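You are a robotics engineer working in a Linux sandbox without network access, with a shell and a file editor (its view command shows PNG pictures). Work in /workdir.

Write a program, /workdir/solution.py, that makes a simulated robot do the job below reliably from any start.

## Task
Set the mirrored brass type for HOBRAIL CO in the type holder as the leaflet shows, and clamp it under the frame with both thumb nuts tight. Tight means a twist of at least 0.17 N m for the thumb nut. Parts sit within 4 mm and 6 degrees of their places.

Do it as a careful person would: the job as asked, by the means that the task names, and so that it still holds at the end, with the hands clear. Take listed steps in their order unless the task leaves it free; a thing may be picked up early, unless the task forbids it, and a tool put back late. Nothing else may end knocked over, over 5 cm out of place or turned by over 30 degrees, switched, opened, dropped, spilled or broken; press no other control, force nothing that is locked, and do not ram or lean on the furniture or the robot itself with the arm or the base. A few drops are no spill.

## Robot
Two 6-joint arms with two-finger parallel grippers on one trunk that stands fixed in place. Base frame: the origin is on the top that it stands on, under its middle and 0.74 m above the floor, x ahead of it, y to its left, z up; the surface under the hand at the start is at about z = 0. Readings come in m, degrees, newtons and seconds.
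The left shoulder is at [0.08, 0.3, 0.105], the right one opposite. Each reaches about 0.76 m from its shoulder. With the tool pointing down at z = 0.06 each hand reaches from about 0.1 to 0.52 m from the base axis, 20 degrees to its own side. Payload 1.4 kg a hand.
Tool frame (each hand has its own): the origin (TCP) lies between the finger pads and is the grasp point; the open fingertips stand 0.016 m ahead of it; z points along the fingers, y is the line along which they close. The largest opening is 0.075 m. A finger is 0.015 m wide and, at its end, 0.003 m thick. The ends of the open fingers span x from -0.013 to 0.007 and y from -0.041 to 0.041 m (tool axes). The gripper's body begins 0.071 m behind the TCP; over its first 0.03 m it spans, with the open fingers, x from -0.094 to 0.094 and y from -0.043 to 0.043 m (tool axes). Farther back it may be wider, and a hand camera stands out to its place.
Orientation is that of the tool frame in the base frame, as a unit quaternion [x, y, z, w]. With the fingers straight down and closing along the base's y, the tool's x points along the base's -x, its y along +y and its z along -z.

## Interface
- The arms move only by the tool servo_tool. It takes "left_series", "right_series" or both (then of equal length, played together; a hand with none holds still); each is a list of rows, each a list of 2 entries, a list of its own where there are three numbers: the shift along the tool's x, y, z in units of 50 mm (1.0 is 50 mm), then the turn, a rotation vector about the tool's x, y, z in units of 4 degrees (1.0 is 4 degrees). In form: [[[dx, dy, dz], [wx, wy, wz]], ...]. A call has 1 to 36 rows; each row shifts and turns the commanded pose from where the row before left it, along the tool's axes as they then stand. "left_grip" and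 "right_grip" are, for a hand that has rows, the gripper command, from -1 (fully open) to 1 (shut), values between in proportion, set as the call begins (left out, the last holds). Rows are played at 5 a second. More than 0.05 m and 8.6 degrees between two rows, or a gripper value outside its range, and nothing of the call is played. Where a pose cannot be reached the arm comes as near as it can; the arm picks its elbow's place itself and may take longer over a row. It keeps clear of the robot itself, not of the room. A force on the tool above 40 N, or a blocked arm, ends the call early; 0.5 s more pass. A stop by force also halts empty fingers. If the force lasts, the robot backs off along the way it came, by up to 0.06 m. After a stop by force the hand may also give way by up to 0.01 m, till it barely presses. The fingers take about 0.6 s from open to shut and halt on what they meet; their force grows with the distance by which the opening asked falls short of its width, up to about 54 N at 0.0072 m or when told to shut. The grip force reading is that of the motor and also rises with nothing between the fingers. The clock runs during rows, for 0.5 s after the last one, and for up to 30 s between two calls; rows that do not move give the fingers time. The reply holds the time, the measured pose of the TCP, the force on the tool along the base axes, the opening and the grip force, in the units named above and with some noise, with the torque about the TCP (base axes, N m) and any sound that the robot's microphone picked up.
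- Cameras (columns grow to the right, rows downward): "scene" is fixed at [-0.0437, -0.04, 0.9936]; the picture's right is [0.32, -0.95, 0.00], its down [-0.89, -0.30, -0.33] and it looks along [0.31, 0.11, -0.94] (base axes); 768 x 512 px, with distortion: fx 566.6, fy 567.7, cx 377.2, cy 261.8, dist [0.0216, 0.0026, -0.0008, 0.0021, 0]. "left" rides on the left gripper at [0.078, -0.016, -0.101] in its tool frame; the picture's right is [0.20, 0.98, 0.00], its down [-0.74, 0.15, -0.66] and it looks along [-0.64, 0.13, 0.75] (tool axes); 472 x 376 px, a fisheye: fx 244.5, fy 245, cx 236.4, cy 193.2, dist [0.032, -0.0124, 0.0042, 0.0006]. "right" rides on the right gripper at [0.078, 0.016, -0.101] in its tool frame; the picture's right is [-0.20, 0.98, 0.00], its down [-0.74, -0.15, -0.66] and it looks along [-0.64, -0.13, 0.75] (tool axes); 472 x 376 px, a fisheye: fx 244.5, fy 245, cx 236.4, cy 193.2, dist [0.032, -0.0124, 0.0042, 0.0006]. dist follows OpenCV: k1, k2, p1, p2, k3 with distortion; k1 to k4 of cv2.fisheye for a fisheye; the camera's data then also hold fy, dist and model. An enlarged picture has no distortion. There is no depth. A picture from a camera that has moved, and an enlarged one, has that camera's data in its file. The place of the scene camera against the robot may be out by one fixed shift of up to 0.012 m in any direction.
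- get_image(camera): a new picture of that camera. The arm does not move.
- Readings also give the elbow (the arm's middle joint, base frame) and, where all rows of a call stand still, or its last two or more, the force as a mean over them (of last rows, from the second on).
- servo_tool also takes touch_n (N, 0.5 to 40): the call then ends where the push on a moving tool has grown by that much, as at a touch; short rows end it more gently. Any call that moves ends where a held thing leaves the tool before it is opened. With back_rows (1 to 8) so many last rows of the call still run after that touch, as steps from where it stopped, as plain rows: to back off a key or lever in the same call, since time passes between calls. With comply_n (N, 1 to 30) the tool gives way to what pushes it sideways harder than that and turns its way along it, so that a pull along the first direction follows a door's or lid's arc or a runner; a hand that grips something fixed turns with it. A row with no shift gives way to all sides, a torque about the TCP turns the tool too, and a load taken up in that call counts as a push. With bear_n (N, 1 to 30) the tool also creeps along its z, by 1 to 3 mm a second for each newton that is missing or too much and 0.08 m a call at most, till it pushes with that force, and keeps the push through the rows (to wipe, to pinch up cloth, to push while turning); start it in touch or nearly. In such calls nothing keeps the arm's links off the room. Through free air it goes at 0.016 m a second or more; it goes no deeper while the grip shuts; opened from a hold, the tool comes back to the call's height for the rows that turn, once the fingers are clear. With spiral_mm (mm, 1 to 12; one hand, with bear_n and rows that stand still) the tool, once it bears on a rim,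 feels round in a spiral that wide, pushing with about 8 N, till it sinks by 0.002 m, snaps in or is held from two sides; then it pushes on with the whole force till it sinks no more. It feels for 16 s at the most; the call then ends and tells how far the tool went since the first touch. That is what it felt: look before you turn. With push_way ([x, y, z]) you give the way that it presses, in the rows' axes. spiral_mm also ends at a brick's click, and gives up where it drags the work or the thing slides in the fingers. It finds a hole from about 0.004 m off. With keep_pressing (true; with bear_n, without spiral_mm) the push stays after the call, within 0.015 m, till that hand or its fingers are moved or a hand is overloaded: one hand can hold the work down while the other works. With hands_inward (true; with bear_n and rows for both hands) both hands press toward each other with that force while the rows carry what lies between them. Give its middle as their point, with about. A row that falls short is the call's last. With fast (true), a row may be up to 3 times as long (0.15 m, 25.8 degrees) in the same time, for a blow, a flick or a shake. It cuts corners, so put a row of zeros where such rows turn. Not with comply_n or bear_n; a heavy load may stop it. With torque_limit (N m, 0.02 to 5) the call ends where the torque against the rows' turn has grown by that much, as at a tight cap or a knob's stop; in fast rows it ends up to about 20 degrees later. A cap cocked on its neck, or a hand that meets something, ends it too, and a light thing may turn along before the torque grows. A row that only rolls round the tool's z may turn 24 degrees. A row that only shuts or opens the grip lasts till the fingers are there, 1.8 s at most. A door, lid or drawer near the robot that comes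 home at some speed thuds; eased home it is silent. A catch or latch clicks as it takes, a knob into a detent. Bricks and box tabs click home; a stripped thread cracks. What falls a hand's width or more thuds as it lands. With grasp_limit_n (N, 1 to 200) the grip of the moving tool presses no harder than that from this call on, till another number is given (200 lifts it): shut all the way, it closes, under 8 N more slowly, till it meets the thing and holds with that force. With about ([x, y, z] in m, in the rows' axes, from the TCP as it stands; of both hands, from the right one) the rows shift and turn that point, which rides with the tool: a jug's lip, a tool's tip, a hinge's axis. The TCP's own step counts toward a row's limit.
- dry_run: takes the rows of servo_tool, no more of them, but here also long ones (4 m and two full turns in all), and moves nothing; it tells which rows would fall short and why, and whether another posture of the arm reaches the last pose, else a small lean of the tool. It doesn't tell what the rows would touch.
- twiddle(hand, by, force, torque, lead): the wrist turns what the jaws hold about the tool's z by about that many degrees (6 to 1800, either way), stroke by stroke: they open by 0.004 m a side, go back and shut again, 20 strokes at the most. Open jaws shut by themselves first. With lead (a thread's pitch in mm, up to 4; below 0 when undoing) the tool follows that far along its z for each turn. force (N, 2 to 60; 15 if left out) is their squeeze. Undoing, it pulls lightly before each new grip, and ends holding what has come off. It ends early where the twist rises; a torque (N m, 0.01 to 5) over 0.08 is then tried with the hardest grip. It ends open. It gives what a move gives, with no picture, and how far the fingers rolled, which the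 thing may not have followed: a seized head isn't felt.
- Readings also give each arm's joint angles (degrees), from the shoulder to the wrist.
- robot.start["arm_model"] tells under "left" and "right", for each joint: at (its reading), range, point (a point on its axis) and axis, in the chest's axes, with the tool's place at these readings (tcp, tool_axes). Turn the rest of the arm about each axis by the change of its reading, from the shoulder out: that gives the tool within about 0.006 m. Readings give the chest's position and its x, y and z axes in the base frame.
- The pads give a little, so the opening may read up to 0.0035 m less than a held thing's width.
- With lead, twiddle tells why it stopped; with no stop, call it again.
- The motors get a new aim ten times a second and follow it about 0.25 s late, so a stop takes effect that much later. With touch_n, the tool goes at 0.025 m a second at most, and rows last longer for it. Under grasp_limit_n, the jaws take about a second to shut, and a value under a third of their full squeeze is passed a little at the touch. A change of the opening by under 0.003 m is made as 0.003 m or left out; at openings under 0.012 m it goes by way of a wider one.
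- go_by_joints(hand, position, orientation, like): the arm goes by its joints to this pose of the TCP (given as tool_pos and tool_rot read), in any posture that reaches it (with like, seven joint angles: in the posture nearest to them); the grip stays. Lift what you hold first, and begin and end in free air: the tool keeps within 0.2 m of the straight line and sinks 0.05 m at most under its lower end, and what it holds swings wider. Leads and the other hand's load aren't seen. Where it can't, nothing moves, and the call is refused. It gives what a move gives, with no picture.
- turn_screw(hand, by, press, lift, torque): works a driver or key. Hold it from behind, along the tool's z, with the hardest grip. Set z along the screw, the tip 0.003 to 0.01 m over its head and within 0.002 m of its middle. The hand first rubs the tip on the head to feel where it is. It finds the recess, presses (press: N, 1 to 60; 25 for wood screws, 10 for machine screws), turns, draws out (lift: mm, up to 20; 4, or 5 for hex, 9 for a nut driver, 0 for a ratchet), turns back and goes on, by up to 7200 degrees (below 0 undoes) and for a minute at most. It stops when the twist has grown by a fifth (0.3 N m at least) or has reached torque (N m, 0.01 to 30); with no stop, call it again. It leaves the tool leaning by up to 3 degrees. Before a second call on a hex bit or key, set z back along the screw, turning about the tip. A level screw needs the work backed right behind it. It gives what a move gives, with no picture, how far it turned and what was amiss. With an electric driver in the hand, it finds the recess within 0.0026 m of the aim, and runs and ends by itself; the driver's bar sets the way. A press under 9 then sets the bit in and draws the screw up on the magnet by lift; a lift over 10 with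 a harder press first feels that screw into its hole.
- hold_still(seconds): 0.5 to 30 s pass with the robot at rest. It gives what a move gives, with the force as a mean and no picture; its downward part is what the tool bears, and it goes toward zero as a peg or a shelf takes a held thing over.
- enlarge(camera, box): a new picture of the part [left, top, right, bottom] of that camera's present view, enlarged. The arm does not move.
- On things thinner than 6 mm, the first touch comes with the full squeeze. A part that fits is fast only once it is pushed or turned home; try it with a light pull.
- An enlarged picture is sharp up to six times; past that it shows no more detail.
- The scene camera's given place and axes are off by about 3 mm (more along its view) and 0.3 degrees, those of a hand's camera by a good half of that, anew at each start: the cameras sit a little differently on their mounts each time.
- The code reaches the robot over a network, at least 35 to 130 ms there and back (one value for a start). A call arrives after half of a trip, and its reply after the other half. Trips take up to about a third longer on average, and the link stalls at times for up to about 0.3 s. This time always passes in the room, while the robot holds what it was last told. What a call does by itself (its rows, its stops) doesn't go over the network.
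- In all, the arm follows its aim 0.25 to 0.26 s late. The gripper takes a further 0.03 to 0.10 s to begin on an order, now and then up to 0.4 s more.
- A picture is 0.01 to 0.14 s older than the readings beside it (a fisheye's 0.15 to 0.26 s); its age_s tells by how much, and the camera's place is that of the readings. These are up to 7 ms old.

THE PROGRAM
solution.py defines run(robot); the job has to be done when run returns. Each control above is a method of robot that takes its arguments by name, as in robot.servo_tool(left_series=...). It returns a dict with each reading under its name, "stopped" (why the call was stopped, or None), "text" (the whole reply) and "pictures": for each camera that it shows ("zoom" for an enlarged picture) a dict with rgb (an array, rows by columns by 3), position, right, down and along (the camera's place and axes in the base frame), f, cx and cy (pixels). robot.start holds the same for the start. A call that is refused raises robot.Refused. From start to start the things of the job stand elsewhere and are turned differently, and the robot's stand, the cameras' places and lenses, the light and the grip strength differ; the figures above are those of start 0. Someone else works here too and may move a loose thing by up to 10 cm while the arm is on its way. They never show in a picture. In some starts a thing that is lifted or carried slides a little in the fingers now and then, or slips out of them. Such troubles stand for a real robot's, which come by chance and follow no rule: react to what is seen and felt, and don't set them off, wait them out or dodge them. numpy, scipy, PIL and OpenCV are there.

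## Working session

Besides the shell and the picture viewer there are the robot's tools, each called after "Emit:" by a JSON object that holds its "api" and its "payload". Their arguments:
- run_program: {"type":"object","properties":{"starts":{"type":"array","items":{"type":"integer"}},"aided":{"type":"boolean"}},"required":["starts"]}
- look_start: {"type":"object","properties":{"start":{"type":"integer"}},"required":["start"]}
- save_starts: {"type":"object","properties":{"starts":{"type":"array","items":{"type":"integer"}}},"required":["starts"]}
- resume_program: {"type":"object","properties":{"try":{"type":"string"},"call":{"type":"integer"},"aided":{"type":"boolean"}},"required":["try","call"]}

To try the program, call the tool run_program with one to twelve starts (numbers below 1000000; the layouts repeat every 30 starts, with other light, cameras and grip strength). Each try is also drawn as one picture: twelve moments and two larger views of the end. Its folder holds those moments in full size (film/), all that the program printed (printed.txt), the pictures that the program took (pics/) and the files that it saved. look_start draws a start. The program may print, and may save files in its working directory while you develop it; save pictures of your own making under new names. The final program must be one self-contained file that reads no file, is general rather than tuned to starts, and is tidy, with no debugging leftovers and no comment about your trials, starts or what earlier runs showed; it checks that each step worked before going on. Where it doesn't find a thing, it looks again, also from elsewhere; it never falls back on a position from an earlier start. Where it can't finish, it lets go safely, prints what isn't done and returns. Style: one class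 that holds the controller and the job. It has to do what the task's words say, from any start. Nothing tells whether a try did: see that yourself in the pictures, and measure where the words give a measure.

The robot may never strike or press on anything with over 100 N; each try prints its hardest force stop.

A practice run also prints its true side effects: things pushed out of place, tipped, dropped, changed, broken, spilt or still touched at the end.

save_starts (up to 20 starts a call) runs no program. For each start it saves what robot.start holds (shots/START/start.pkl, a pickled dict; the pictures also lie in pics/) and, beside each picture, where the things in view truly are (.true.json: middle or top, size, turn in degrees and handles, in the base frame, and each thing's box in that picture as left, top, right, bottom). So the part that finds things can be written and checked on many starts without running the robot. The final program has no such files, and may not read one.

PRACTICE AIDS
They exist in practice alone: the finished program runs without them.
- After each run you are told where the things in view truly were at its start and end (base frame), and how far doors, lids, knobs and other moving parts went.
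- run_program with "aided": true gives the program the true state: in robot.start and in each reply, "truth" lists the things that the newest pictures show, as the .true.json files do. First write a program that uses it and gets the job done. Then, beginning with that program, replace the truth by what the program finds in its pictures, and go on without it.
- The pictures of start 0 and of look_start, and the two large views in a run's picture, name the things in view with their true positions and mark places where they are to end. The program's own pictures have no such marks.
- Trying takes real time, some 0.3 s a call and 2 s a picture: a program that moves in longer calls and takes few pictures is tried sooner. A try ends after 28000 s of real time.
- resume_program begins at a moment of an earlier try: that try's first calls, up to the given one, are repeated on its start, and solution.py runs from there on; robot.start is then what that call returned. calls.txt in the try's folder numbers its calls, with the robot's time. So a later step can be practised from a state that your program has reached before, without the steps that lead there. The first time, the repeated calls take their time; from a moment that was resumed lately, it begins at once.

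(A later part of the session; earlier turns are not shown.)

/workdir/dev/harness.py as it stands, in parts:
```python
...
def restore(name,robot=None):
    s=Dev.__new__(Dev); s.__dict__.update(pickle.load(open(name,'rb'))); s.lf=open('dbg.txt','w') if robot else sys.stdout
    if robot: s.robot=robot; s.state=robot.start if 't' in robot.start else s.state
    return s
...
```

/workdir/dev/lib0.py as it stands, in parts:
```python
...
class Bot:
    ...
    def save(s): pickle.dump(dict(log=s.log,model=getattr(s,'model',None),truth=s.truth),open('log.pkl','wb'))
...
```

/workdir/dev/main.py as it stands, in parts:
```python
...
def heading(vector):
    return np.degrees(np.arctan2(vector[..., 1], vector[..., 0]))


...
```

```bash
cd /workdir && ls runs/058_start37/pics | head -8; ls runs/058_start37/*.pkl | grep snap | head; python3 - <<'E'
import sys,glob; sys.path.insert(0,'dev')
from harness import *
f=sorted(glob.glob('runs/058_start37/snap*.pkl'))[0]
s=restore(f); print(s.board[:3,3],heading(s.board[:3,0])); print(s.scene.lens['position'],s.scene.lens['along'])
E
cat src/c_vision.py
```

```text
000_left.json
000_left.png
000_right.json
000_right.png
000_scene.json
000_scene.png
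004_zoom.json
004_zoom.png
runs/058_start37/snap220.pkl
runs/058_start37/snap413.pkl
runs/058_start37/snap738.pkl
[335.77 210.5   12.  ] 90.0900499394958
[-0.09 -0.54  0.74] [ 0.39  0.57 -0.72]
    # ---- Pictures ----

    @staticmethod
    def camera_pose(picture):
        return pose(np.array(picture["position"]) * 1000, orthonormal([picture[key] for key in ("right", "down", "along")]))

    def frame_box(self, camera, points):
        """The part of a camera's view that holds the points, or None if they are out of sight."""
        lens = self.scene.lens if camera == "scene" else self.arms[camera].lens
        eye = self.camera_pose(lens) if camera == "scene" else self.tool(camera) @ self.arms[camera].mount
        local = carry(inverse(eye), points)
        radius = np.linalg.norm(local[:, :2], axis=1) + 1e-9
        angle = np.arctan2(radius, local[:, 2])
        reach = np.tan(np.minimum(angle, 1.4)) if camera == "scene" else angle * (1 + lens["dist"][0] * angle ** 2)
        pixels = local[:, :2] * (reach / radius * lens["f"])[:, None] + [lens["cx"], lens["cy"]]
        size = np.array(lens["rgb"].shape[1::-1])
        low, high = np.clip(pixels.min(0), 0, size), np.clip(pixels.max(0), 0, size)
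        if (high - low).min() < 4:
            return None
        half = np.minimum(np.maximum((high - low) / 2, size / 12), 135 if camera != "scene" else size / 2)
        middle = np.clip((low + high) / 2, half, size - half)
        return np.r_[middle - half, middle + half].clip(0).tolist()

    def shoot(self, camera, points):
        """An enlarged picture of the points, with the camera's corrected pose."""
        box = self.frame_box(camera, points)
        picture = box and self.call("enlarge", camera=camera, box=box)["pictures"].get("zoom")
        if picture is None:
            return None
        view = Record(camera=camera, image=cv2.GaussianBlur(np.log(picture["rgb"].astype(np.float32) + 25), (0, 0), 0.6),
                      focal=picture["f"], centre=np.array([picture["cx"], picture["cy"]]), given=self.camera_pose(picture))
        self.register(view)
        return view

    def register(self, view):
        """Works out, from the present calibration, where a picture was taken and what blocks its view."""
        if view.camera == "scene":
            view.pose = pose([0, 0, self.scene.errors[0]]) @ view.given
            view.device, view.pivot, view.basis, view.hulls = self.scene, view.pose[:3, 3], np.eye(6)[:, 2:3], []
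            view.jitter = np.diag([0.1, 0.1, 0.1, 0.05, 0.05, 0.01]) ** 2
            view.blockers = [planes for hand in HANDS for planes in self.limbs(hand, self.joints(hand))]
            return
        hand = view.camera
        arm, tool = self.arms[hand], self.tool(hand)
        view.pose = tool @ pose(arm.mount_error) @ inverse(self.reading(hand)) @ view.given
        view.device, view.pivot, view.basis = arm, tool[:3, 3], self.corrected(hand, self.joints(hand))[1]
        view.jitter = np.diag([1.8, 1.8, 1.3, 0.4, 0.4, 0.4]) ** 2
        view.hulls = [carry(tool, hull) for hull in hand_hulls(self.opening(hand))]
        view.blockers = [solid(hull) - [0, 0, 0, 0.5] for hull in view.hulls]

    @staticmethod
    def project(view, points):
        """The pixels of points, and which of them lie in the picture."""
        local = (points - view.pose[:3, 3]) @ view.pose[:3, :3]
        pixels = local[..., :2] / np.maximum(local[..., 2:], 1) * view.focal + view.centre
        inside = (local[..., 2] > 20) & (pixels > 2).all(-1) & (pixels < np.array(view.image.shape[1::-1]) - 3).all(-1)
        return pixels, inside

    @staticmethod
    def sample(view, pixels):
        return cv2.remap(view.image, pixels.astype(np.float32), None, cv2.INTER_LINEAR, borderMode=cv2.BORDER_REPLICATE)

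    @staticmethod
    def facing(shape, eye):
        """Which of a shape's edge points show from an eye given in its own frame."""
        sight = eye - shape.points
        across = abs((sight * shape.normals).sum(-1)) <= 0.13 * np.linalg.norm(sight[..., :2], axis=-1)
        return across & ~hidden(shape.points, eye, shape.solids)

    def obstacles(self, *but):
        """The solids of all parts but the given ones."""
        return [planes for part in self.parts if all(part is not other for other in but)
                and (where := self.whereabouts(part)) is not None for planes in placed(part.shape.solids, where)]

    def assembly(self, part):
        """A part's shape, for the holder with all that is set in it, and the parts that make it up."""
        members = [other for other in self.parts if other.seat is not None and part is self.holder]
        return joined(part.shape, [(other.shape, other.seat) for other in members]), [part] + members

    def whereabouts(self, part):
        for hand, arm in self.arms.items():
            if arm.load is part:
                return self.tool(hand) @ inverse(arm.grasp)
        return part.pose if part.seat is None else self.holder.pose @ part.seat

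    # ---- Model fitting ----

    def edge_profiles(self, view, shape, where, shown, reach):
        """Looks for edges across each model edge: their offsets, strengths and change with the pose."""
        points = carry(where, shape.points[shown])
        pixels, inside = self.project(view, points)
        run = self.project(view, points + shape.runs[shown] @ where[:3, :3].T)[0] - pixels
        length = np.linalg.norm(run, axis=1, keepdims=True) + 1e-6
        along = run / length
        across = along @ [[0, 1], [-1, 0]]
        grid = (pixels[:, None, None] + across[:, None, None] * np.arange(-reach - 2, reach + 3)[:, None]
                + (along * length.clip(2, 20))[:, None, None] * np.linspace(-0.4, 0.4, 5)[:, None, None])
        profile = self.sample(view, grid.reshape(len(points), -1, 2)).reshape(len(points), 5, -1, 3).mean(1)
        slope = np.sqrt(((profile[:, 2:] - profile[:, :-2]) ** 2).mean(2))
        before, here, after = slope[:, :-2], slope[:, 1:-1], slope[:, 2:]
        offsets = np.arange(-reach, reach + 1) + np.clip((before - after) / np.minimum(before - 2 * here + after, -1e-6) / 2, -0.5, 0.5)
        strengths = ((here > before) & (here >= after) & inside[:, None]) * here ** 2 / (here ** 2 + shape.faint ** 2)
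        depth = np.maximum((points - view.pose[:3, 3]) @ view.pose[:3, 2], 1)[:, None]
        pull = np.c_[across * view.focal, -(across * (pixels - view.centre)).sum(1)] / depth @ view.pose[:3, :3].T
        return offsets, strengths, np.c_[pull, np.radians(np.cross(points - where[:3, 3], pull))]

    def fit(self, view, shape, guess, spread, occluders, start=None):
        """Fits a shape's pose to the picture's edges, given a guess with a covariance; None if it is out of sight."""
        where = guess if start is None else start
        prior, eye = np.linalg.inv(spread), view.pose[:3, 3]

        def showing():
            points = carry(where, shape.points)
            shown = self.facing(shape, carry(inverse(where), eye))
            total = shown.sum()
            shown &= self.project(view, points)[1]
            shown[shown] = ~hidden(points[shown], eye, occluders)
            return shown, shown.sum() / total

        shown, share = showing()
        if shown.sum() < 16:
            return None
        jacobian = self.edge_profiles(view, shape, where, shown, 1)[2]
        scale = np.sqrt((jacobian[:, :3] ** 2).sum(1).mean())
        search = spread if start is None else np.linalg.inv(prior + jacobian.T @ jacobian / len(jacobian) * 4 / scale ** 2)
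        blur = min(14, np.sqrt(np.einsum("ij,jk,ik", jacobian, search, jacobian) / len(jacobian)) / 1.5)
        while blur > 1:
            reach = int(blur * 5) + 3
            _, strengths, jacobian = self.edge_profiles(view, shape, where, shown, reach)
            reward = (0.7 * np.minimum(gaussian_filter1d(strengths, blur) * blur * 2.5, 1)
                      + 0.3 * gaussian_filter1d(maximum_filter1d(strengths, int(blur) + 1), blur / 2))
            reward[:, [0, -1]] = reward.mean()
            step, moved = np.zeros(6), difference(where, guess)
            for _ in range(5):
                trials = step + self.random.standard_normal((700, 6)) @ np.linalg.cholesky(search).T
                trials[0] = step
                cells = np.clip(np.rint(trials @ jacobian.T).astype(int) + reach, 0, 2 * reach)
                merit = 400 * reward[np.arange(len(reward)), cells].mean(1) - (((trials + moved) @ prior) * (trials + moved)).sum(1)
                best = trials[np.argsort(-merit)[:30]]
                step, search = best[:8].mean(0), 0.7 * np.cov(best.T) + 0.3 * search
            where = nudged(where, step)
            search = np.linalg.inv(prior + jacobian.T @ jacobian / len(jacobian) * 9 / blur ** 2)
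            blur /= 2.4
        shown, share = showing()
        if shown.sum() < 16:
            return None
        for width in np.array([2, 1.6, 1.3, 1.1, 1, 1, 1]) * max(0.8, scale / 4):
            offsets, strengths, jacobian = self.edge_profiles(view, shape, where, shown, int(3 * width) + 1)
            weights = strengths * np.exp(-0.5 * (offsets / width) ** 2)
            total = weights.sum(1)
            trust = total / (total + 0.15)
            gain = min(1, 60 / len(total)) / max(0.8, scale / 4) ** 2
            information = prior + gain * (jacobian.T * trust) @ jacobian
            pull = gain * (jacobian.T * trust) @ ((weights * offsets).sum(1) / (total + 1e-9))
            where = nudged(where, np.linalg.solve(information, pull - prior @ difference(where, guess)))
        moved = difference(where, guess)
        return Record(shape=shape, pose=where, guess=guess, spread=np.linalg.inv(information), prior=spread, share=share,
                      score=np.minimum(weights.max(1) * 1.2, 1).mean(), strain=np.sqrt(moved @ prior @ moved), shown=shown, view=view)

    def best_fit(self, view, shape, guess, spread, occluders, starts=()):
        """The best of fits from the given starts and, while none is convincing, from random ones."""
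        best, root = None, np.linalg.cholesky(spread)
        for attempt, start in enumerate([*starts, None] + [nudged(guess, root @ self.random.normal(0, 1.2, 6)) for _ in range(7)]):
            if best is not None and best.score > 0.9 - 0.02 * attempt and attempt >= len(starts):
                break
            found = self.fit(view, shape, guess, spread, occluders, start)
            if found and (best is None or found.score - 0.003 * found.strain ** 2 > best.score - 0.003 * best.strain ** 2):
                best = found
        return best

    def view_spread(self, view, where, place, turn, askew=False):
        """How far a lying part may seem to be from its guess: by its own freedom and by the camera's errors."""
        move = lever(where[:3, 3] - view.pivot)
        camera = view.basis @ view.device.spread @ view.basis.T + view.jitter
        return move @ camera @ move.T + np.diag([place, place, 0.4, 0.15, 0.15, turn] + askew * np.array([1, 1, 4, 6, 6, 2])) ** 2

    def absorb(self, found):
        """Learns the camera's errors from a fit, and returns the part's pose as it then appears."""
        view, device = found.view, found.view.device
        gain = -device.spread @ (lever(found.guess[:3, 3] - view.pivot) @ view.basis).T @ np.linalg.inv(found.prior)
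        device.errors = device.errors + gain @ difference(found.pose, found.guess)
        device.spread = device.spread - gain @ (found.prior - found.spread) @ gain.T
        relative = inverse(view.pose) @ found.pose
        self.register(view)
        return view.pose @ relative

    def glyph_match(self, view, shape, where, occluders):
        """How well the block's top shows its letter, from -1 to 1."""
        points = carry(where, shape.glyph.points)
        pixels, shown = self.project(view, points)
        shown &= ~hidden(points, view.pose[:3, 3], occluders)
        if shown.mean() < 0.5:
            return 0.0
        return np.nan_to_num(np.corrcoef(self.sample(view, pixels[None, shown])[0].mean(1), shape.glyph.ink[shown])[0, 1])

    # ---- Search on a plane ----

    def edge_maps(self, view, centre, radius, cell):
        """Edge strength in eight directions, on a grid in the level plane through centre."""
        half = int(radius / cell)
        steps = np.arange(-2 * half, 2 * half + 1) * cell / 2
        points = np.dstack([*np.meshgrid(steps, steps), np.zeros((len(steps),) * 2)]) + centre
        pixels, inside = self.project(view, points)
        image = cv2.GaussianBlur(self.sample(view, pixels), (0, 0), 0.8)
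        dx, dy = (cv2.Sobel(image, cv2.CV_32F, i, 1 - i, scale=0.25) for i in (1, 0))
        power, cos, sin = (dx * dx + dy * dy).mean(2) + 1e-9, (dx * dx - dy * dy).mean(2), 2 * (dx * dy).mean(2)
        ridge = (power / cv2.dilate(power, np.ones((3, 3)))) ** 2
        strength = inside * ridge * power / (power + 0.06 ** 2)
        layers = []
        for angle in np.arange(8) * np.pi / 4:
            match = np.maximum(0, (cos * float(np.cos(angle)) + sin * float(np.sin(angle))) / power) ** 2
            layers.append(cv2.GaussianBlur(cv2.dilate(strength * match, np.ones((3, 3))), (0, 0), 1.0)[::2, ::2])
        return Record(layers=np.array(layers), origin=centre - [half * cell, half * cell, 0], cell=cell, eye=view.pose[:3, 3])

    @staticmethod
    def cast(maps, points):
        """The cells of the edge maps in which points appear."""
        rays = points - maps.eye
        scale = (maps.origin[2] - maps.eye[2]) / np.minimum(rays[..., 2:], -5)
        return (maps.eye + rays * scale - maps.origin)[..., :2] / maps.cell

    def blank(self, maps, corners, margin):
        """Wipes the edges of a known thing from the maps."""
        mask = np.zeros(maps.layers.shape[1:], np.uint8)
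        hull = cv2.convexHull(np.int32(self.cast(maps, corners).clip(-2e4, 2e4)))
        cv2.polylines(cv2.fillConvexPoly(mask, hull, 1), [hull], True, 1, int(2 * margin / maps.cell) + 1)
        maps.layers[:, mask > 0] = 0

    def sweep(self, maps, shape, guess, yaws, radius, peaks=1):
        """Scores a part turned by each yaw and shifted about a guess; returns (score, pose) pairs, best first."""
        stride = max(1, len(shape.points) // 170)
        shape = Record(points=shape.points[::stride], runs=shape.runs[::stride], normals=shape.normals[::stride],
                       solids=shape.solids, corners=shape.corners)
        middle = carry(guess, shape.corners).mean(0)
        lying = np.array([pose(middle, [0, 0, yaw]) @ pose(-middle) @ guess for yaw in yaws])
        turns, places = lying[:, :3, :3], lying[:, None, :3, 3]
        shown = self.facing(shape, (maps.eye - places) @ turns)
        cells, ends = (self.cast(maps, points @ turns.transpose(0, 2, 1) + places)
                       for points in (shape.points, shape.points + shape.runs))
        runs = ends - cells
        weights = (np.linalg.norm(runs, axis=-1).clip(0, 4 / maps.cell) * shown).astype(np.float32)
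        bins = np.rint(np.arctan2(runs[..., 1], runs[..., 0]) * 8 / np.pi + 4).astype(int) % 8
        span = int(radius / maps.cell)
        windows = sliding_window_view(maps.layers, (2 * span + 1,) * 2, axis=(1, 2))
        cells = np.rint(cells).astype(int) - span
        shown &= ((cells >= 0) & (cells < windows.shape[1])).all(-1)
        results = []
        for i, use in enumerate(shown):
            scores = np.tensordot(weights[i, use], windows[bins[i, use], cells[i, use, 1], cells[i, use, 0]], 1)
            for _ in range(peaks):
                row, column = np.unravel_index(scores.argmax(), scores.shape)
                offset = np.array([column - span, row - span, 0]) * maps.cell
                results.append((scores[row, column] / weights[i].sum(), pose(offset) @ lying[i]))
                scores[max(0, row - 20):row + 21, max(0, column - 20):column + 21] = 0
        return sorted(results, key=lambda result: -result[0])

    def locate(self, view, part, guess, place, turn):
        """Finds a lying part near a guess that is good to place (mm) and turn (degrees); None if it is not there."""
        shape, members = self.assembly(part)
        spread = self.view_spread(view, guess, place, turn, part.askew)
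        size = np.ptp(shape.corners[:, 0]) / 2
        cell = 1.0 if size < 30 else 2.0
        radius, swing = 2.5 * np.sqrt(spread[0, 0] + spread[1, 1]), 2.5 * np.sqrt(spread[5, 5])
        count = int(swing * size / cell / 100)
        maps = self.edge_maps(view, guess[:3, 3] + [0, 0, shape.plane], radius + size + 45, cell)
        starts = self.sweep(maps, shape, guess, np.linspace(-swing, swing, 2 * count + 3) * (count > 0), radius)
        return self.best_fit(view, shape, guess, spread, view.blockers + self.obstacles(*members), [None, starts[0][1], starts[1][1]])

    # ---- Calibration ----

    def calibrate_mount(self, hand):
        """Finds where the camera sits against the open fingertips."""
        arm, pads = self.arms[hand], pad_shape(self.opening(hand))
        tool = self.tool(hand)
        view = self.shoot(hand, carry(tool, box_corners((-16, -46, 0), (12, 46, 22))))
        found = self.fit(view, pads, tool, spread_along(tool, [2, 2, 2, 0.01, 0.01, 0.01]), [])
        if found is None or found.score < 0.7:
            return False
        arm.mount_error = arm.mount_error - (inverse(tool) @ found.pose)[:3, 3]
        return True
```

```bash
cd /workdir && python3 - <<'E'
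from PIL import Image
a=Image.open('runs/058_start37/pics/000_scene.png').convert('RGB'); b=Image.open('runs/058_start37/pics/004_zoom.png').convert('RGB')
print(a.size,b.size)
b=b.resize((int(b.width*400/b.height),400)); a=a.resize((600,400))
c=Image.new('RGB',(a.width+b.width,400)); c.paste(a,(0,0)); c.paste(b,(600,0)); c.save('dev/a.png')
E
```

```text
(768, 512) (768, 512)
```

View /workdir/dev/a.png

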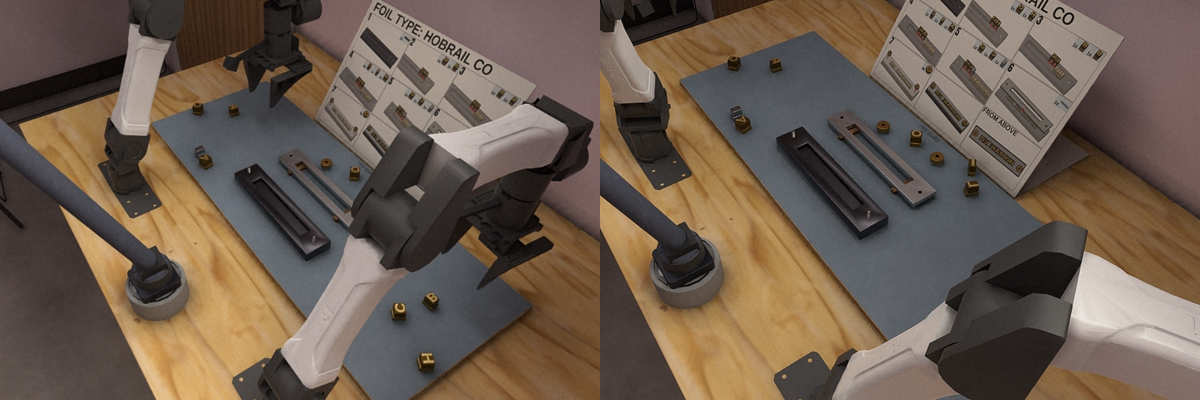

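```bash
cd /workdir && python3 - <<'E'
import sys,glob; sys.path.insert(0,'dev')
from harness import *
for d in sorted(glob.glob('runs/0[3-5]*')):
    fs=sorted(glob.glob(d+'/snap*.pkl'),key=lambda f:int(f.split('snap')[-1][:-4]))
    if not fs: continue
    try: s=pickle.load(open(fs[0],'rb'))
    except Exception as e: continue
    b=[t for t in s['truth0'] or [] if t['name']=='type board']
    if b and int(fs[0].split('snap')[-1][:-4])<300: print(d[5:],(s['board'][:2,3]-np.array(b[0]['centre'][:2])*1000).round(),round((heading(s['board'][:3,0])-b[0]['yaw']+90)%180-90,1),s['scene'].lens['position'],end=' | ')
E
echo; grep -n "" runs/058_start39/dbg.txt | sed -n '/\[74[0-9] t/,/\[83[0-9] t/p' | grep -v "fit x" | cut -d: -f2- | cut -c1-150 | head -90
```

```text
030_start0 [  3. -10.] 0.2 [-0.04 -0.04  0.99] | 030_start14 [-5.  6.] 0.4 [-0.01 -0.35  0.9 ] | 030_start17 [ 2. -5.] 0.1 [0.11 0.08 1.04] | 030_start2 [ 7. -4.] 0.2 [-0.09 -0.1   1.05] | 032_start2 [ 7. -4.] 0.2 [-0.09 -0.1   1.05] | 034_start2 [ 7. -4.] 0.2 [-0.09 -0.1   1.05] | 036_start1 [-6. -9.] 0.4 [-0.08 -0.31  0.89] | 036_start4 [ 6. -2.] 0.0 [0.12 0.   1.  ] | 036_start5 [  0. -12.] -0.6 [-0.07  0.18  0.99] | 036_start6 [ 2. -6.] 0.2 [-0.31 -0.64  1.01] | 036_start7 [-6. -1.] 0.0 [-0.09 -0.54  0.74] | 036_start8 [  4. -10.] 0.2 [-0.28  0.12  1.32] | 038_start1 [-6. -9.] 0.4 [-0.08 -0.31  0.89] | 038_start10 [-11.   4.] 0.2 [-0.11 -0.35  0.87] | 038_start11 [-5. -3.] 0.1 [-0.07 -0.46  0.78] | 038_start8 [  4. -10.] 0.2 [-0.28  0.12  1.32] | 039_start10 [-11.   4.] 0.2 [-0.11 -0.35  0.87] | 039_start12 [4. 6.] -0.3 [-0.27 -0.44  0.66] | 039_start13 [-5.  8.] 0.2 [-0.2  -0.48  0.67] | 039_start8 [  4. -10.] 0.2 [-0.28  0.12  1.32] | 040_start15 [ 0. -3.] -0.3 [-0.18 -0.52  0.66] | 040_start16 [3. 6.] -0.0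 [-0.29 -0.44  0.7 ] | 040_start17 [ 2. -5.] 0.1 [0.11 0.08 1.04] | 040_start18 [-7.  3.] 0.1 [-0.15 -0.3   0.86] | 040_start19 [-6. -7.] -0.3 [-0.18 -0.34  0.81] | 040_start2 [ 7. -4.] 0.2 [-0.09 -0.1   1.05] | 043_start18 [-7.  3.] 0.1 [-0.15 -0.3   0.86] | 050_start30 [-0. -6.] 0.3 [-0.39 -0.59  1.  ] | 050_start31 [ 5. -6.] 0.4 [ 0.06 -0.06  1.02] | 050_start33 [11. -1.] 0.6 [-0.07  0.5   0.77] | 050_start35 [6. 3.] -0.7 [-0.02 -0.82  1.03] | 050_start36 [ 6. -5.] -0.2 [-0.06 -0.76  1.03] | 057_start106 [1. 2.] -0.1 [-0.2   0.64  0.64] | 057_start34 [  1. -10.] 0.2 [-0.41  0.76  0.81] | 057_start65 [-6.  5.] -0.5 [-0.24 -0.75  1.  ] | 057_start92 [7. 8.] 0.3 [-0.39 -0.66  0.42] | 058_start32 [ 2. -3.] 0.5 [-0.04  0.45  0.93] | 058_start37 [ -9. 170.] 0.1 [-0.09 -0.54  0.74] | 058_start38 [1. 7.] 0.0 [-0.12 -0.46  0.84] | 058_start39 [ -1. -10.] 0.1 [-0.11 -0.66  1.08] | 058_start40 [-3. -2.] -0.6 [-0.21 -0.35  0.81] | 058_start41 [11. -3.] -0.1 [-0.11 -0.43  0.79] | 058_start42 [5. 8.] -0.2 [-0.19 -0.11  1.32] | 058_start43 [-2. -9.] 0.1 [-0.03 -0.4   0.86] | 
[744 t=1152]   twist 247 {'torque_limit': 0.12} [([114.3, -0.3, 33.5], 140.0, 0), ([-115.7, -0.0, 29.5], 142.0, 0)]
[749 t=1171]   twist 247 {'torque_limit': 0.12} [([114.3, -0.3, 32.5], -106.0, 0), ([-115.7, -0.0, 29.5], 142.0, 0)]
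[754 t=1190]   twist 247 {'torque_limit': 0.12} [([114.3, -0.3, 32.5], 7.0, 0), ([-115.7, -0.0, 29.5], 142.0, 0)]
[759 t=1209]   twist 247 {'torque_limit': 0.12} [([114.3, -0.3, 31.5], 118.0, 0), ([-115.7, -0.0, 29.5], 142.0, 0)]
[764 t=1228]   twist 247 {'torque_limit': 0.12} [([114.3, -0.3, 30.5], -127.0, 0), ([-115.7, -0.0, 29.5], 142.0, 0)]
[766 t=1230] REACH far as the arm can: row 2 (row 2: joint 6 at its end (1 is at the shoulder); short by 0.001 m and 3.0 degrees)
[768 t=1232] REACH far as the arm can: row 1 (row 1: joint 6 at its end (1 is at the shoulder); short by 0.001 m and 7.0 degrees)
[770 t=1233] REACH far as the arm can: row 1 (row 1: joint 6 at its end (1 is at the shoulder); short by 0.002 m and 7.0 degrees)
[772 t=1234] REACH far as the arm can: row 1 (row 1: joint 6 at its end (1 is at the shoulder); short by 0.002 m and 7.0 degrees)
[774 t=1236] REACH far as the arm can: row 1 (row 1: joint 6 at its end (1 is at the shoulder); short by 0.001 m and 7.0 degrees)
[777 t=1239] REACH far as the arm can: row 1 (row 1: joint 6 at its end (1 is at the shoulder); short by 0.001 m and 7.0 degrees)
[777 t=1239]   twist 0 {'torque_limit': 0.12} [([114.3, -0.3, 30.5], -127.0, 0), ([-115.7, -0.0, 29.5], 142.0, 0)]
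[779 t=1241] REACH far as the arm can: row 1 (row 1: joint 6 at its end (1 is at the shoulder); short by 0.002 m and 7.0 degrees)
[781 t=1242] REACH far as the arm can: row 1 (row 1: joint 6 at its end (1 is at the shoulder); short by 0.002 m and 7.0 degrees)
[783 t=1244] REACH far as the arm can: row 1 (row 1: joint 6 at its end (1 is at the shoulder); short by 0.002 m and 7.0 degrees)
[785 t=1245] REACH far as the arm can: row 1 (row 1: joint 6 at its end (1 is at the shoulder); short by 0.002 m and 7.0 degrees)
[787 t=1247] REACH far as the arm can: row 1 (row 1: joint 6 at its end (1 is at the shoulder); short by 0.002 m and 7.0 degrees)
[789 t=1248] STOP servo_tool stopped in row 1 (left hand): the held thing left the tool; the commanded pose is now the measured one
[791 t=1252] NUT False [([114.3, -0.3, 30.5], -152.0, 0), ([-115.7, -0.0, 29.5], 142.0, 0)]
[791 t=1252] RECOVER
[797 t=1267] 342 locate scene holder sc 0.77 sh 1.00 st 1.5 [-0.1 -0.6  1.5  0.1  0.1 -0. ] err [ 1.19 -4.37] yaw 0.2 tz 0.03 tilt 0
[798 t=1267] 343 locate scene holder sc 0.44 sh 1.00 st 0.4 [ 0.7 -0.6 -0.1  0.   0.   0. ] err [ 31.24 -48.7 ] yaw 0.2 tz 0.03 tilt 0
[799 t=1267] 344 locate scene holder sc 0.43 sh 1.00 st 2.7 [ 6.  -9.  -0.7 -0.   0.   0.1] err [-27.42  42.18] yaw 0.1 tz 0.03 tilt 0
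[799 t=1267] LONG holder True [240.  86.  12.]
[802 t=1276] 345 fit left pads sc 1.00 sh 1.00 st 0.1 [-0.2 -0.1  0.1 -0.   0.   0. ] 
[802 t=1276] mount left True [ 2.33  3.53 -0.89]
[805 t=1281] 346 locate left holder sc 0.78 sh 0.99 st 1.5 [ 5.   1.8 -0.4 -0.3 -1.1  3. ] err [ 6.21 -2.54] yaw 3.2 tz 0.03 tilt 0
[807 t=1289] 347 locate left holder sc 0.72 sh 1.00 st 2.0 [-5.6 -1.8  0.5  0.1  1.   0. ] err [-4.38 -6.18] yaw 0.2 tz 0.03 tilt 0
[809 t=1294] 348 locate left holder sc 0.78 sh 0.45 st 1.7 [-3.3 -1.4 -2.  -0.5 -0.4  0.6] err [-2.1  -5.78] yaw 0.8 tz 0.03 tilt 0
[811 t=1298] 349 locate left holder sc 0.73 sh 1.00 st 1.2 [ 1.5  0.6  0.1 -0.1 -0.2  0.6] err [ 2.72 -3.75] yaw 0.8 tz 0.03 tilt 0
[813 t=1306] 350 locate left holder sc 0.74 sh 0.96 st 1.6 [ 3.2 -1.1 -1.2 -0.1 -0.6  0.3] err [ 4.37 -5.5 ] yaw 0.5 tz 0.03 tilt 0
[815 t=1309] 351 locate left holder sc 0.72 sh 0.64 st 1.4 [ 2.9  2.1  0.6 -0.  -0.  -0.2] err [ 4.09 -2.25] yaw -0.0 tz 0.03 tilt 0
[817 t=1316] 352 locate left holder sc 0.78 sh 0.51 st 1.8 [-2.7 -3.3 -1.1 -0.6  0.2  0.1] err [-1.54 -7.69] yaw 0.3 tz 0.03 tilt 0
[819 t=1321] 353 locate left holder sc 0.73 sh 0.93 st 1.3 [ 1.3 -1.7  1.8 -0.5 -0.2 -0. ] err [ 2.53 -6.03] yaw 0.2 tz 0.03 tilt 0
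[824 t=1339] 354 fit right pads sc 1.00 sh 1.00 st 0.1 [-0.1 -0.1 -0.3  0.   0.  -0. ] 
[824 t=1339] mount right True [-0.09  2.    0.16]
[827 t=1346] 355 locate right holder sc 0.69 sh 0.91 st 1.3 [ 0.8 -6.3 -2.3 -1.2  1.5  0.4] err [  2.   -10.71] yaw 0.6 tz 0.03 tilt 0
[829 t=1350] 356 locate right holder sc 0.66 sh 0.68 st 1.9 [ 1.9 -7.7 -3.  -2.1  1.8  0.1] err [  3.07 -12.02] yaw 0.3 tz 0.03 tilt 0
[831 t=1353] 357 locate right holder sc 0.72 sh 0.91 st 1.6 [ 3.7 -7.4 -0.6 -1.9  1.   0.2] err [  4.9  -11.74] yaw 0.4 tz 0.03 tilt 0
```

```bash
cd /workdir && awk -F'[][ ]' '$2>=655 && $2<=792' runs/058_start39/dbg.txt | grep -v "fit x" | cut -c1-140 | head -60; echo ...;  awk -F'[][ ]' '$2>=835' runs/058_start39/dbg.txt | grep -vE "fit x|locate|inspect" | cut -c1-140 | head -50; grep -c . runs/058_start39/calls.txt; sed -n '760,792p' runs/058_start39/calls.txt | cut -c1-130
```

```text
[657 t=933]   twist 232 {'torque_limit': 0.12} [([-115.7, -0.0, 33.5], -132.0, 0)]
[664 t=953]   twist 232 {'torque_limit': 0.12} [([-115.7, -0.0, 32.5], -4.0, 0)]
[669 t=971]   twist 232 {'torque_limit': 0.12} [([-115.1, 0.8, 31.5], 123.0, 0)]
[678 t=992]   twist 232 {'torque_limit': 0.12} [([-115.1, 0.8, 31.5], -109.0, 0)]
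[683 t=1010]   twist 232 {'torque_limit': 0.12} [([-115.1, 0.8, 30.5], 22.0, 0)]
[690 t=1029] STOP servo_tool stopped in row 31 (left hand): the torque grew by the amount asked; the commanded pose is now the measured one
[690 t=1029]   twist 221 {'torque_limit': 0.12} [([-115.1, 0.8, 29.5], 159.0, 0)]
[696 t=1049] STOP twiddle the twist at the wrist rose to the torque asked for
[696 t=1049] NUT twiddle 0.28 ['fingers rolled: 8.0', 'strokes: 2'] [([-115.7, -0.0, 29.5], 139.0, 0)]
[702 t=1067] STOP twiddle the twist at the wrist rose to the torque asked for
[702 t=1067] NUT twiddle 0.28 ['fingers rolled: 5.0', 'strokes: 2'] [([-115.7, -0.0, 29.5], 142.0, 0)]
[704 t=1070] NUT True [([-115.7, -0.0, 29.5], 142.0, 0)]
[704 t=1070] PLAN nut [368. 266.  12.] ('left', 1, array([-0., -0., -1.]), None) 0.7s
[707 t=1076] 311 locate left nut sc 0.84 sh 1.00 st 2.2 [1.1 0.8 2.9 0.2 0.2 1.1] err [-1.51  0.15] yaw 42.1 tz 0.02 tilt 0
[709 t=1078] 312 locate left nut sc 0.87 sh 1.00 st 1.3 [ 0.1 -0.2  1.2  0.2  0.4  0.1] err [-1.37 -0.08] yaw 42.2 tz 0.02 tilt 0
[711 t=1079] 313 locate left nut sc 0.79 sh 1.00 st 1.4 [ 0.6 -0.3  1.7  0.3  0.   0.1] err [-0.68 -0.39] yaw 42.3 tz 0.02 tilt 0
[715 t=1084] 314 fit left nut sc 0.89 sh 0.84 st 0.8 [ 0.1  0.1  1.2  0.4  0.  -0. ] err [-1.54  0.6 ] yaw 42.3 tz 0.06 tilt 1
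[715 t=1084]    load True w 22.6 F 28.6 in tool [-0.06  0.1  22.99] [ -0.19   0.55 -30.  ]
[717 t=1092] 316 fit left nut sc 0.90 sh 0.82 st 0.5 [ 0.  -0.3  0.6 -0.1  0.1 -0. ] err [-1.15 -5.53] yaw 42.2 tz 0.081 tilt 0
[717 t=1092]    load True w 22.6 F 28.6 in tool [ 0.23  0.02 22.36] [ -0.3    0.69 -30.  ]
[718 t=1092]     at [114.5  -0.1  63.2] [-0.7  0.3 75.2] F [0.0, 0.0, 0.2] TRUE [114.57  -1.67  61.5 ] tilt 0
[719 t=1092]     at [114.4  -0.   63.5] [-0.7  0.3 75.2] F [0.0, 0.0, 0.2] TRUE [114.57  -1.67  61.5 ] tilt 0
[721 t=1094]     at [113.5  -1.2  48.4] [-0.2  0.3 74.7] F [-0.8, 0.1, 0.2] TRUE [114.03  -2.51  46.5 ] tilt 0
[722 t=1094]     at [113.5  -1.2  48.4] [-0.1  0.2 74.7] F [-0.8, 0.1, 0.2] TRUE [114.03  -2.51  46.5 ] tilt 0
[724 t=1097]     at [115.8  -1.1  39.5] [-0.1 -0.2 75.4] F [0.0, 0.3, -0.7] TRUE [115.96  -1.38  37.5 ] tilt 0
[726 t=1098]     at [114.2   0.8  39.8] [ 0.3  0.  74.9] F [1.3, 0.5, -0.4] TRUE [114.28  -0.29  37.5 ] tilt 1
[728 t=1100]     at [114.2   0.8  39.8] [ 0.3  0.  74.9] F [0.1, -0.2, -0.8] TRUE [114.28  -0.29  37.5 ] tilt 1
[730 t=1101]     at [114.5   0.   39.6] [ 0.1  0.  74.9] F [2.0, 0.5, 0.5] TRUE [114.28  -0.29  36.5 ] tilt 1
[732 t=1112]   twist 247 {'bear_n': 3} [([114.3, -0.3, 34.5], -92.0, 0), ([-115.7, -0.0, 29.5], 142.0, 0)]
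[734 t=1114] NUT start True [([114.3, -0.3, 34.5], -92.0, 0), ([-115.7, -0.0, 29.5], 142.0, 0)]
[739 t=1133]   twist 247 {'torque_limit': 0.12} [([114.3, -0.3, 34.5], 24.0, 0), ([-115.7, -0.0, 29.5], 142.0, 0)]
[744 t=1152]   twist 247 {'torque_limit': 0.12} [([114.3, -0.3, 33.5], 140.0, 0), ([-115.7, -0.0, 29.5], 142.0, 0)]
[749 t=1171]   twist 247 {'torque_limit': 0.12} [([114.3, -0.3, 32.5], -106.0, 0), ([-115.7, -0.0, 29.5], 142.0, 0)]
[754 t=1190]   twist 247 {'torque_limit': 0.12} [([114.3, -0.3, 32.5], 7.0, 0), ([-115.7, -0.0, 29.5], 142.0, 0)]
[759 t=1209]   twist 247 {'torque_limit': 0.12} [([114.3, -0.3, 31.5], 118.0, 0), ([-115.7, -0.0, 29.5], 142.0, 0)]
[764 t=1228]   twist 247 {'torque_limit': 0.12} [([114.3, -0.3, 30.5], -127.0, 0), ([-115.7, -0.0, 29.5], 142.0, 0)]
[766 t=1230] REACH far as the arm can: row 2 (row 2: joint 6 at its end (1 is at the shoulder); short by 0.001 m and 3.0 degrees)
[768 t=1232] REACH far as the arm can: row 1 (row 1: joint 6 at its end (1 is at the shoulder); short by 0.001 m and 7.0 degrees)
[770 t=1233] REACH far as the arm can: row 1 (row 1: joint 6 at its end (1 is at the shoulder); short by 0.002 m and 7.0 degrees)
[772 t=1234] REACH far as the arm can: row 1 (row 1: joint 6 at its end (1 is at the shoulder); short by 0.002 m and 7.0 degrees)
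[774 t=1236] REACH far as the arm can: row 1 (row 1: joint 6 at its end (1 is at the shoulder); short by 0.001 m and 7.0 degrees)
[777 t=1239] REACH far as the arm can: row 1 (row 1: joint 6 at its end (1 is at the shoulder); short by 0.001 m and 7.0 degrees)
[777 t=1239]   twist 0 {'torque_limit': 0.12} [([114.3, -0.3, 30.5], -127.0, 0), ([-115.7, -0.0, 29.5], 142.0, 0)]
[779 t=1241] REACH far as the arm can: row 1 (row 1: joint 6 at its end (1 is at the shoulder); short by 0.002 m and 7.0 degrees)
[781 t=1242] REACH far as the arm can: row 1 (row 1: joint 6 at its end (1 is at the shoulder); short by 0.002 m and 7.0 degrees)
[783 t=1244] REACH far as the arm can: row 1 (row 1: joint 6 at its end (1 is at the shoulder); short by 0.002 m and 7.0 degrees)
[785 t=1245] REACH far as the arm can: row 1 (row 1: joint 6 at its end (1 is at the shoulder); short by 0.002 m and 7.0 degrees)
[787 t=1247] REACH far as the arm can: row 1 (row 1: joint 6 at its end (1 is at the shoulder); short by 0.002 m and 7.0 degrees)
[789 t=1248] STOP servo_tool stopped in row 1 (left hand): the held thing left the tool; the commanded pose is now the measured one
[791 t=1252] NUT False [([114.3, -0.3, 30.5], -152.0, 0), ([-115.7, -0.0, 29.5], 142.0, 0)]
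[791 t=1252] RECOVER
...
[873 t=1448] SEARCH ['nut']
[901 t=1490]   spot 81 left [('nut', [178, 185], 1, 1.25)] askew
[901 t=1490] SEARCHED True 30s [('nut', (178, 185, 1))]
[901 t=1490] PLAN nut [178. 185.  44.] ('left', 1, array([-0., -0., -1.]), None) 0.6s
[913 t=1508] STOP servo_tool stopped in row 6 (left hand): the held thing left the tool; the commanded pose is now the measured one
[913 t=1508]    load False w 0.0 F 1.7 in tool [-0.07 -0.   22.7 ] [ 0.01 -0.46 -3.43]
[913 t=1508] GIVEUP left nut w 0.0
[915 t=1511] SEARCH ['nut']
[940 t=1536]   spot 122 left [('nut', [185, 182], 1, 1.25)] askew
[940 t=1536] SEARCHED True 24s [('nut', (185, 182, 1))]
[940 t=1536] PLAN nut [185. 182.  43.] ('left', 1, array([-0., -0., -1.]), None) 0.4s
[953 t=1555] 387 fit left nut sc 0.87 sh 0.85 st 3.1 [-0.2  0.6 -3.7  4.4 -0.3 -0. ] err [ 0.93 -0.86] yaw -14.1 tz 0.072 tilt 5
[953 t=1555]    load True w 22.6 F 26.5 in tool [ 1.12 -0.26 27.18] [ 0.29  4.28 -3.46]
[954 t=1556] STOP servo_tool stopped in row 1 (left hand): the held thing left the tool; the commanded pose is now the measured one
[954 t=1556]    load False w 0.0 F 3.5 in tool [ 1.12 -0.26 27.18] [ 0.29  4.28 -3.46]
[954 t=1556] NUT start False [([114.6, 0.3, 30.5], -143.0, 0), ([-115.1, -1.2, 29.5], 141.0, 0)]
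[954 t=1556] GIVEUP left nut w 0.0
[956 t=1558] SEARCH ['nut']
[981 t=1585]   spot 163 left [('nut', [181, 185], 1, 1.33)] askew
[981 t=1585] SEARCHED True 27s [('nut', (181, 185, 1))]
[981 t=1585] PLAN nut [181. 185.  45.] ('left', 1, array([-0., -0., -1.]), None) 0.7s
[992 t=1600] 392 fit left nut sc 0.87 sh 0.82 st 1.2 [ 0.4 -0.1 -0.4  0.6  2.8  0.1] err [-2.09 -2.1 ] yaw 76.6 tz 0.075 tilt 6
[992 t=1600]    load True w 22.6 F 28.3 in tool [ 0.53 -0.11 24.61] [ -1.14   2.91 -29.97]
[993 t=1604] STOP servo_tool stopped in row 10 (left hand): the held thing left the tool; the commanded pose is now the measured one
[993 t=1604]    load False w 0.0 F 11.8 in tool [ 0.53 -0.11 24.61] [ -1.14   2.91 -29.97]
[993 t=1604] NUT start False [([114.6, 0.3, 30.5], -104.0, 0), ([-114.6, -0.3, 29.5], 141.0, 0)]
[993 t=1604] GIVEUP left nut w 0.0
[995 t=1606] SEARCH ['nut']
[1023 t=1639]   spot 207 left [('nut', [184, 183], 1, 1.37)] askew
[1023 t=1639] SEARCHED True 32s [('nut', (184, 183, 1))]
[1023 t=1639] PLAN nut [184. 183.  43.] ('left', 1, array([-0., -0., -1.]), None) 0.5s
[1036 t=1657] 398 fit left nut sc 0.81 sh 0.80 st 1.6 [-0.4  0.2 -0.5  0.5  2.6  0. ] err [-2.12 -3.05] yaw 46.7 tz 0.074 tilt 5
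[1036 t=1657]    load True w 22.6 F 29.5 in tool [-0.35  0.19 23.68] [ -1.18   1.97 -29.97]
[1037 t=1658] STOP servo_tool stopped in row 4 (left hand): the held thing left the tool; the commanded pose is now the measured one
[1037 t=1658]    load False w 0.0 F 6.8 in tool [-0.35  0.19 23.68] [ -1.18   1.97 -29.97]
[1037 t=1658] NUT start False [([114.4, 0.1, 30.5], -100.0, 0), ([-115.2, 0.4, 29.5], 140.0, 0)]
[1037 t=1658] GIVEUP left nut w 0.0
[1039 t=1661] NUT False [([114.4, 0.1, 30.5], -100.0, 0), ([-115.2, 0.4, 29.5], 140.0, 0)]
[1039 t=1661] RECOVER
[1047 t=1674] LONG holder True [247.  84.  12.]
[1050 t=1684] 403 fit left pads sc 1.00 sh 1.00 st 0.3 [ 0.6 -0.1 -0.3 -0.   0.   0. ] 
[1050 t=1684] mount left True [ 2.9   3.64 -1.2 ]
[1072 t=1747] 412 fit right pads sc 1.00 sh 1.00 st 0.3 [-0.4 -0.3  0.1  0.   0.  -0. ] 
[1072 t=1747] mount right True [-0.52  2.28  0.23]
[1121 t=1862] SEARCH ['nut']
[1146 t=1890]   spot 228 scene [('nut', [490, -344], 0, 0.85)] flat
[1154 t=1920]   spot 250 left [('nut', [190, 182], 1, 1.26)] askew
[1154 t=1920] SEARCHED True 34s [('nut', (190, 182, 1))]
[1154 t=1920] PLAN nut [190. 182.  43.] ('left', 1, array([-0.,  0., -1.]), None) 0.4s
[1167 t=1936] 441 fit left nut sc 0.82 sh 0.80 st 2.0 [-1.1 -0.  -1.3  0.5  2.6  0. ] err [-3.17 -4.41] yaw -44.2 tz 0.075 tilt 6
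1305
760 1210.1 s servo_tool
761 1217.9 s servo_tool
762 1217.9 s enlarge
763 1220.4 s servo_tool
764 1227.8 s servo_tool
765 1229.1 s servo_tool
766 1230.3 s servo_tool
767 1230.3 s enlarge
768 1231.6 s servo_tool
769 1231.7 s enlarge
770 1233.0 s servo_tool
771 1233.0 s enlarge
772 1234.4 s servo_tool
773 1234.5 s enlarge
774 1235.8 s servo_tool
775 1235.9 s enlarge
776 1238.0 s servo_tool
777 1238.8 s servo_tool
778 1240.1 s servo_tool
779 1241.1 s servo_tool
780 1241.1 s enlarge
781 1242.5 s servo_tool
782 1242.5 s enlarge
783 1243.9 s servo_tool
784 1243.9 s enlarge
785 1245.2 s servo_tool
786 1245.3 s enlarge
787 1246.6 s servo_tool
788 1246.6 s enlarge
789 1248.5 s servo_tool
790 1249.9 s servo_tool
791 1251.6 s servo_tool
792 1259.4 s servo_tool
```

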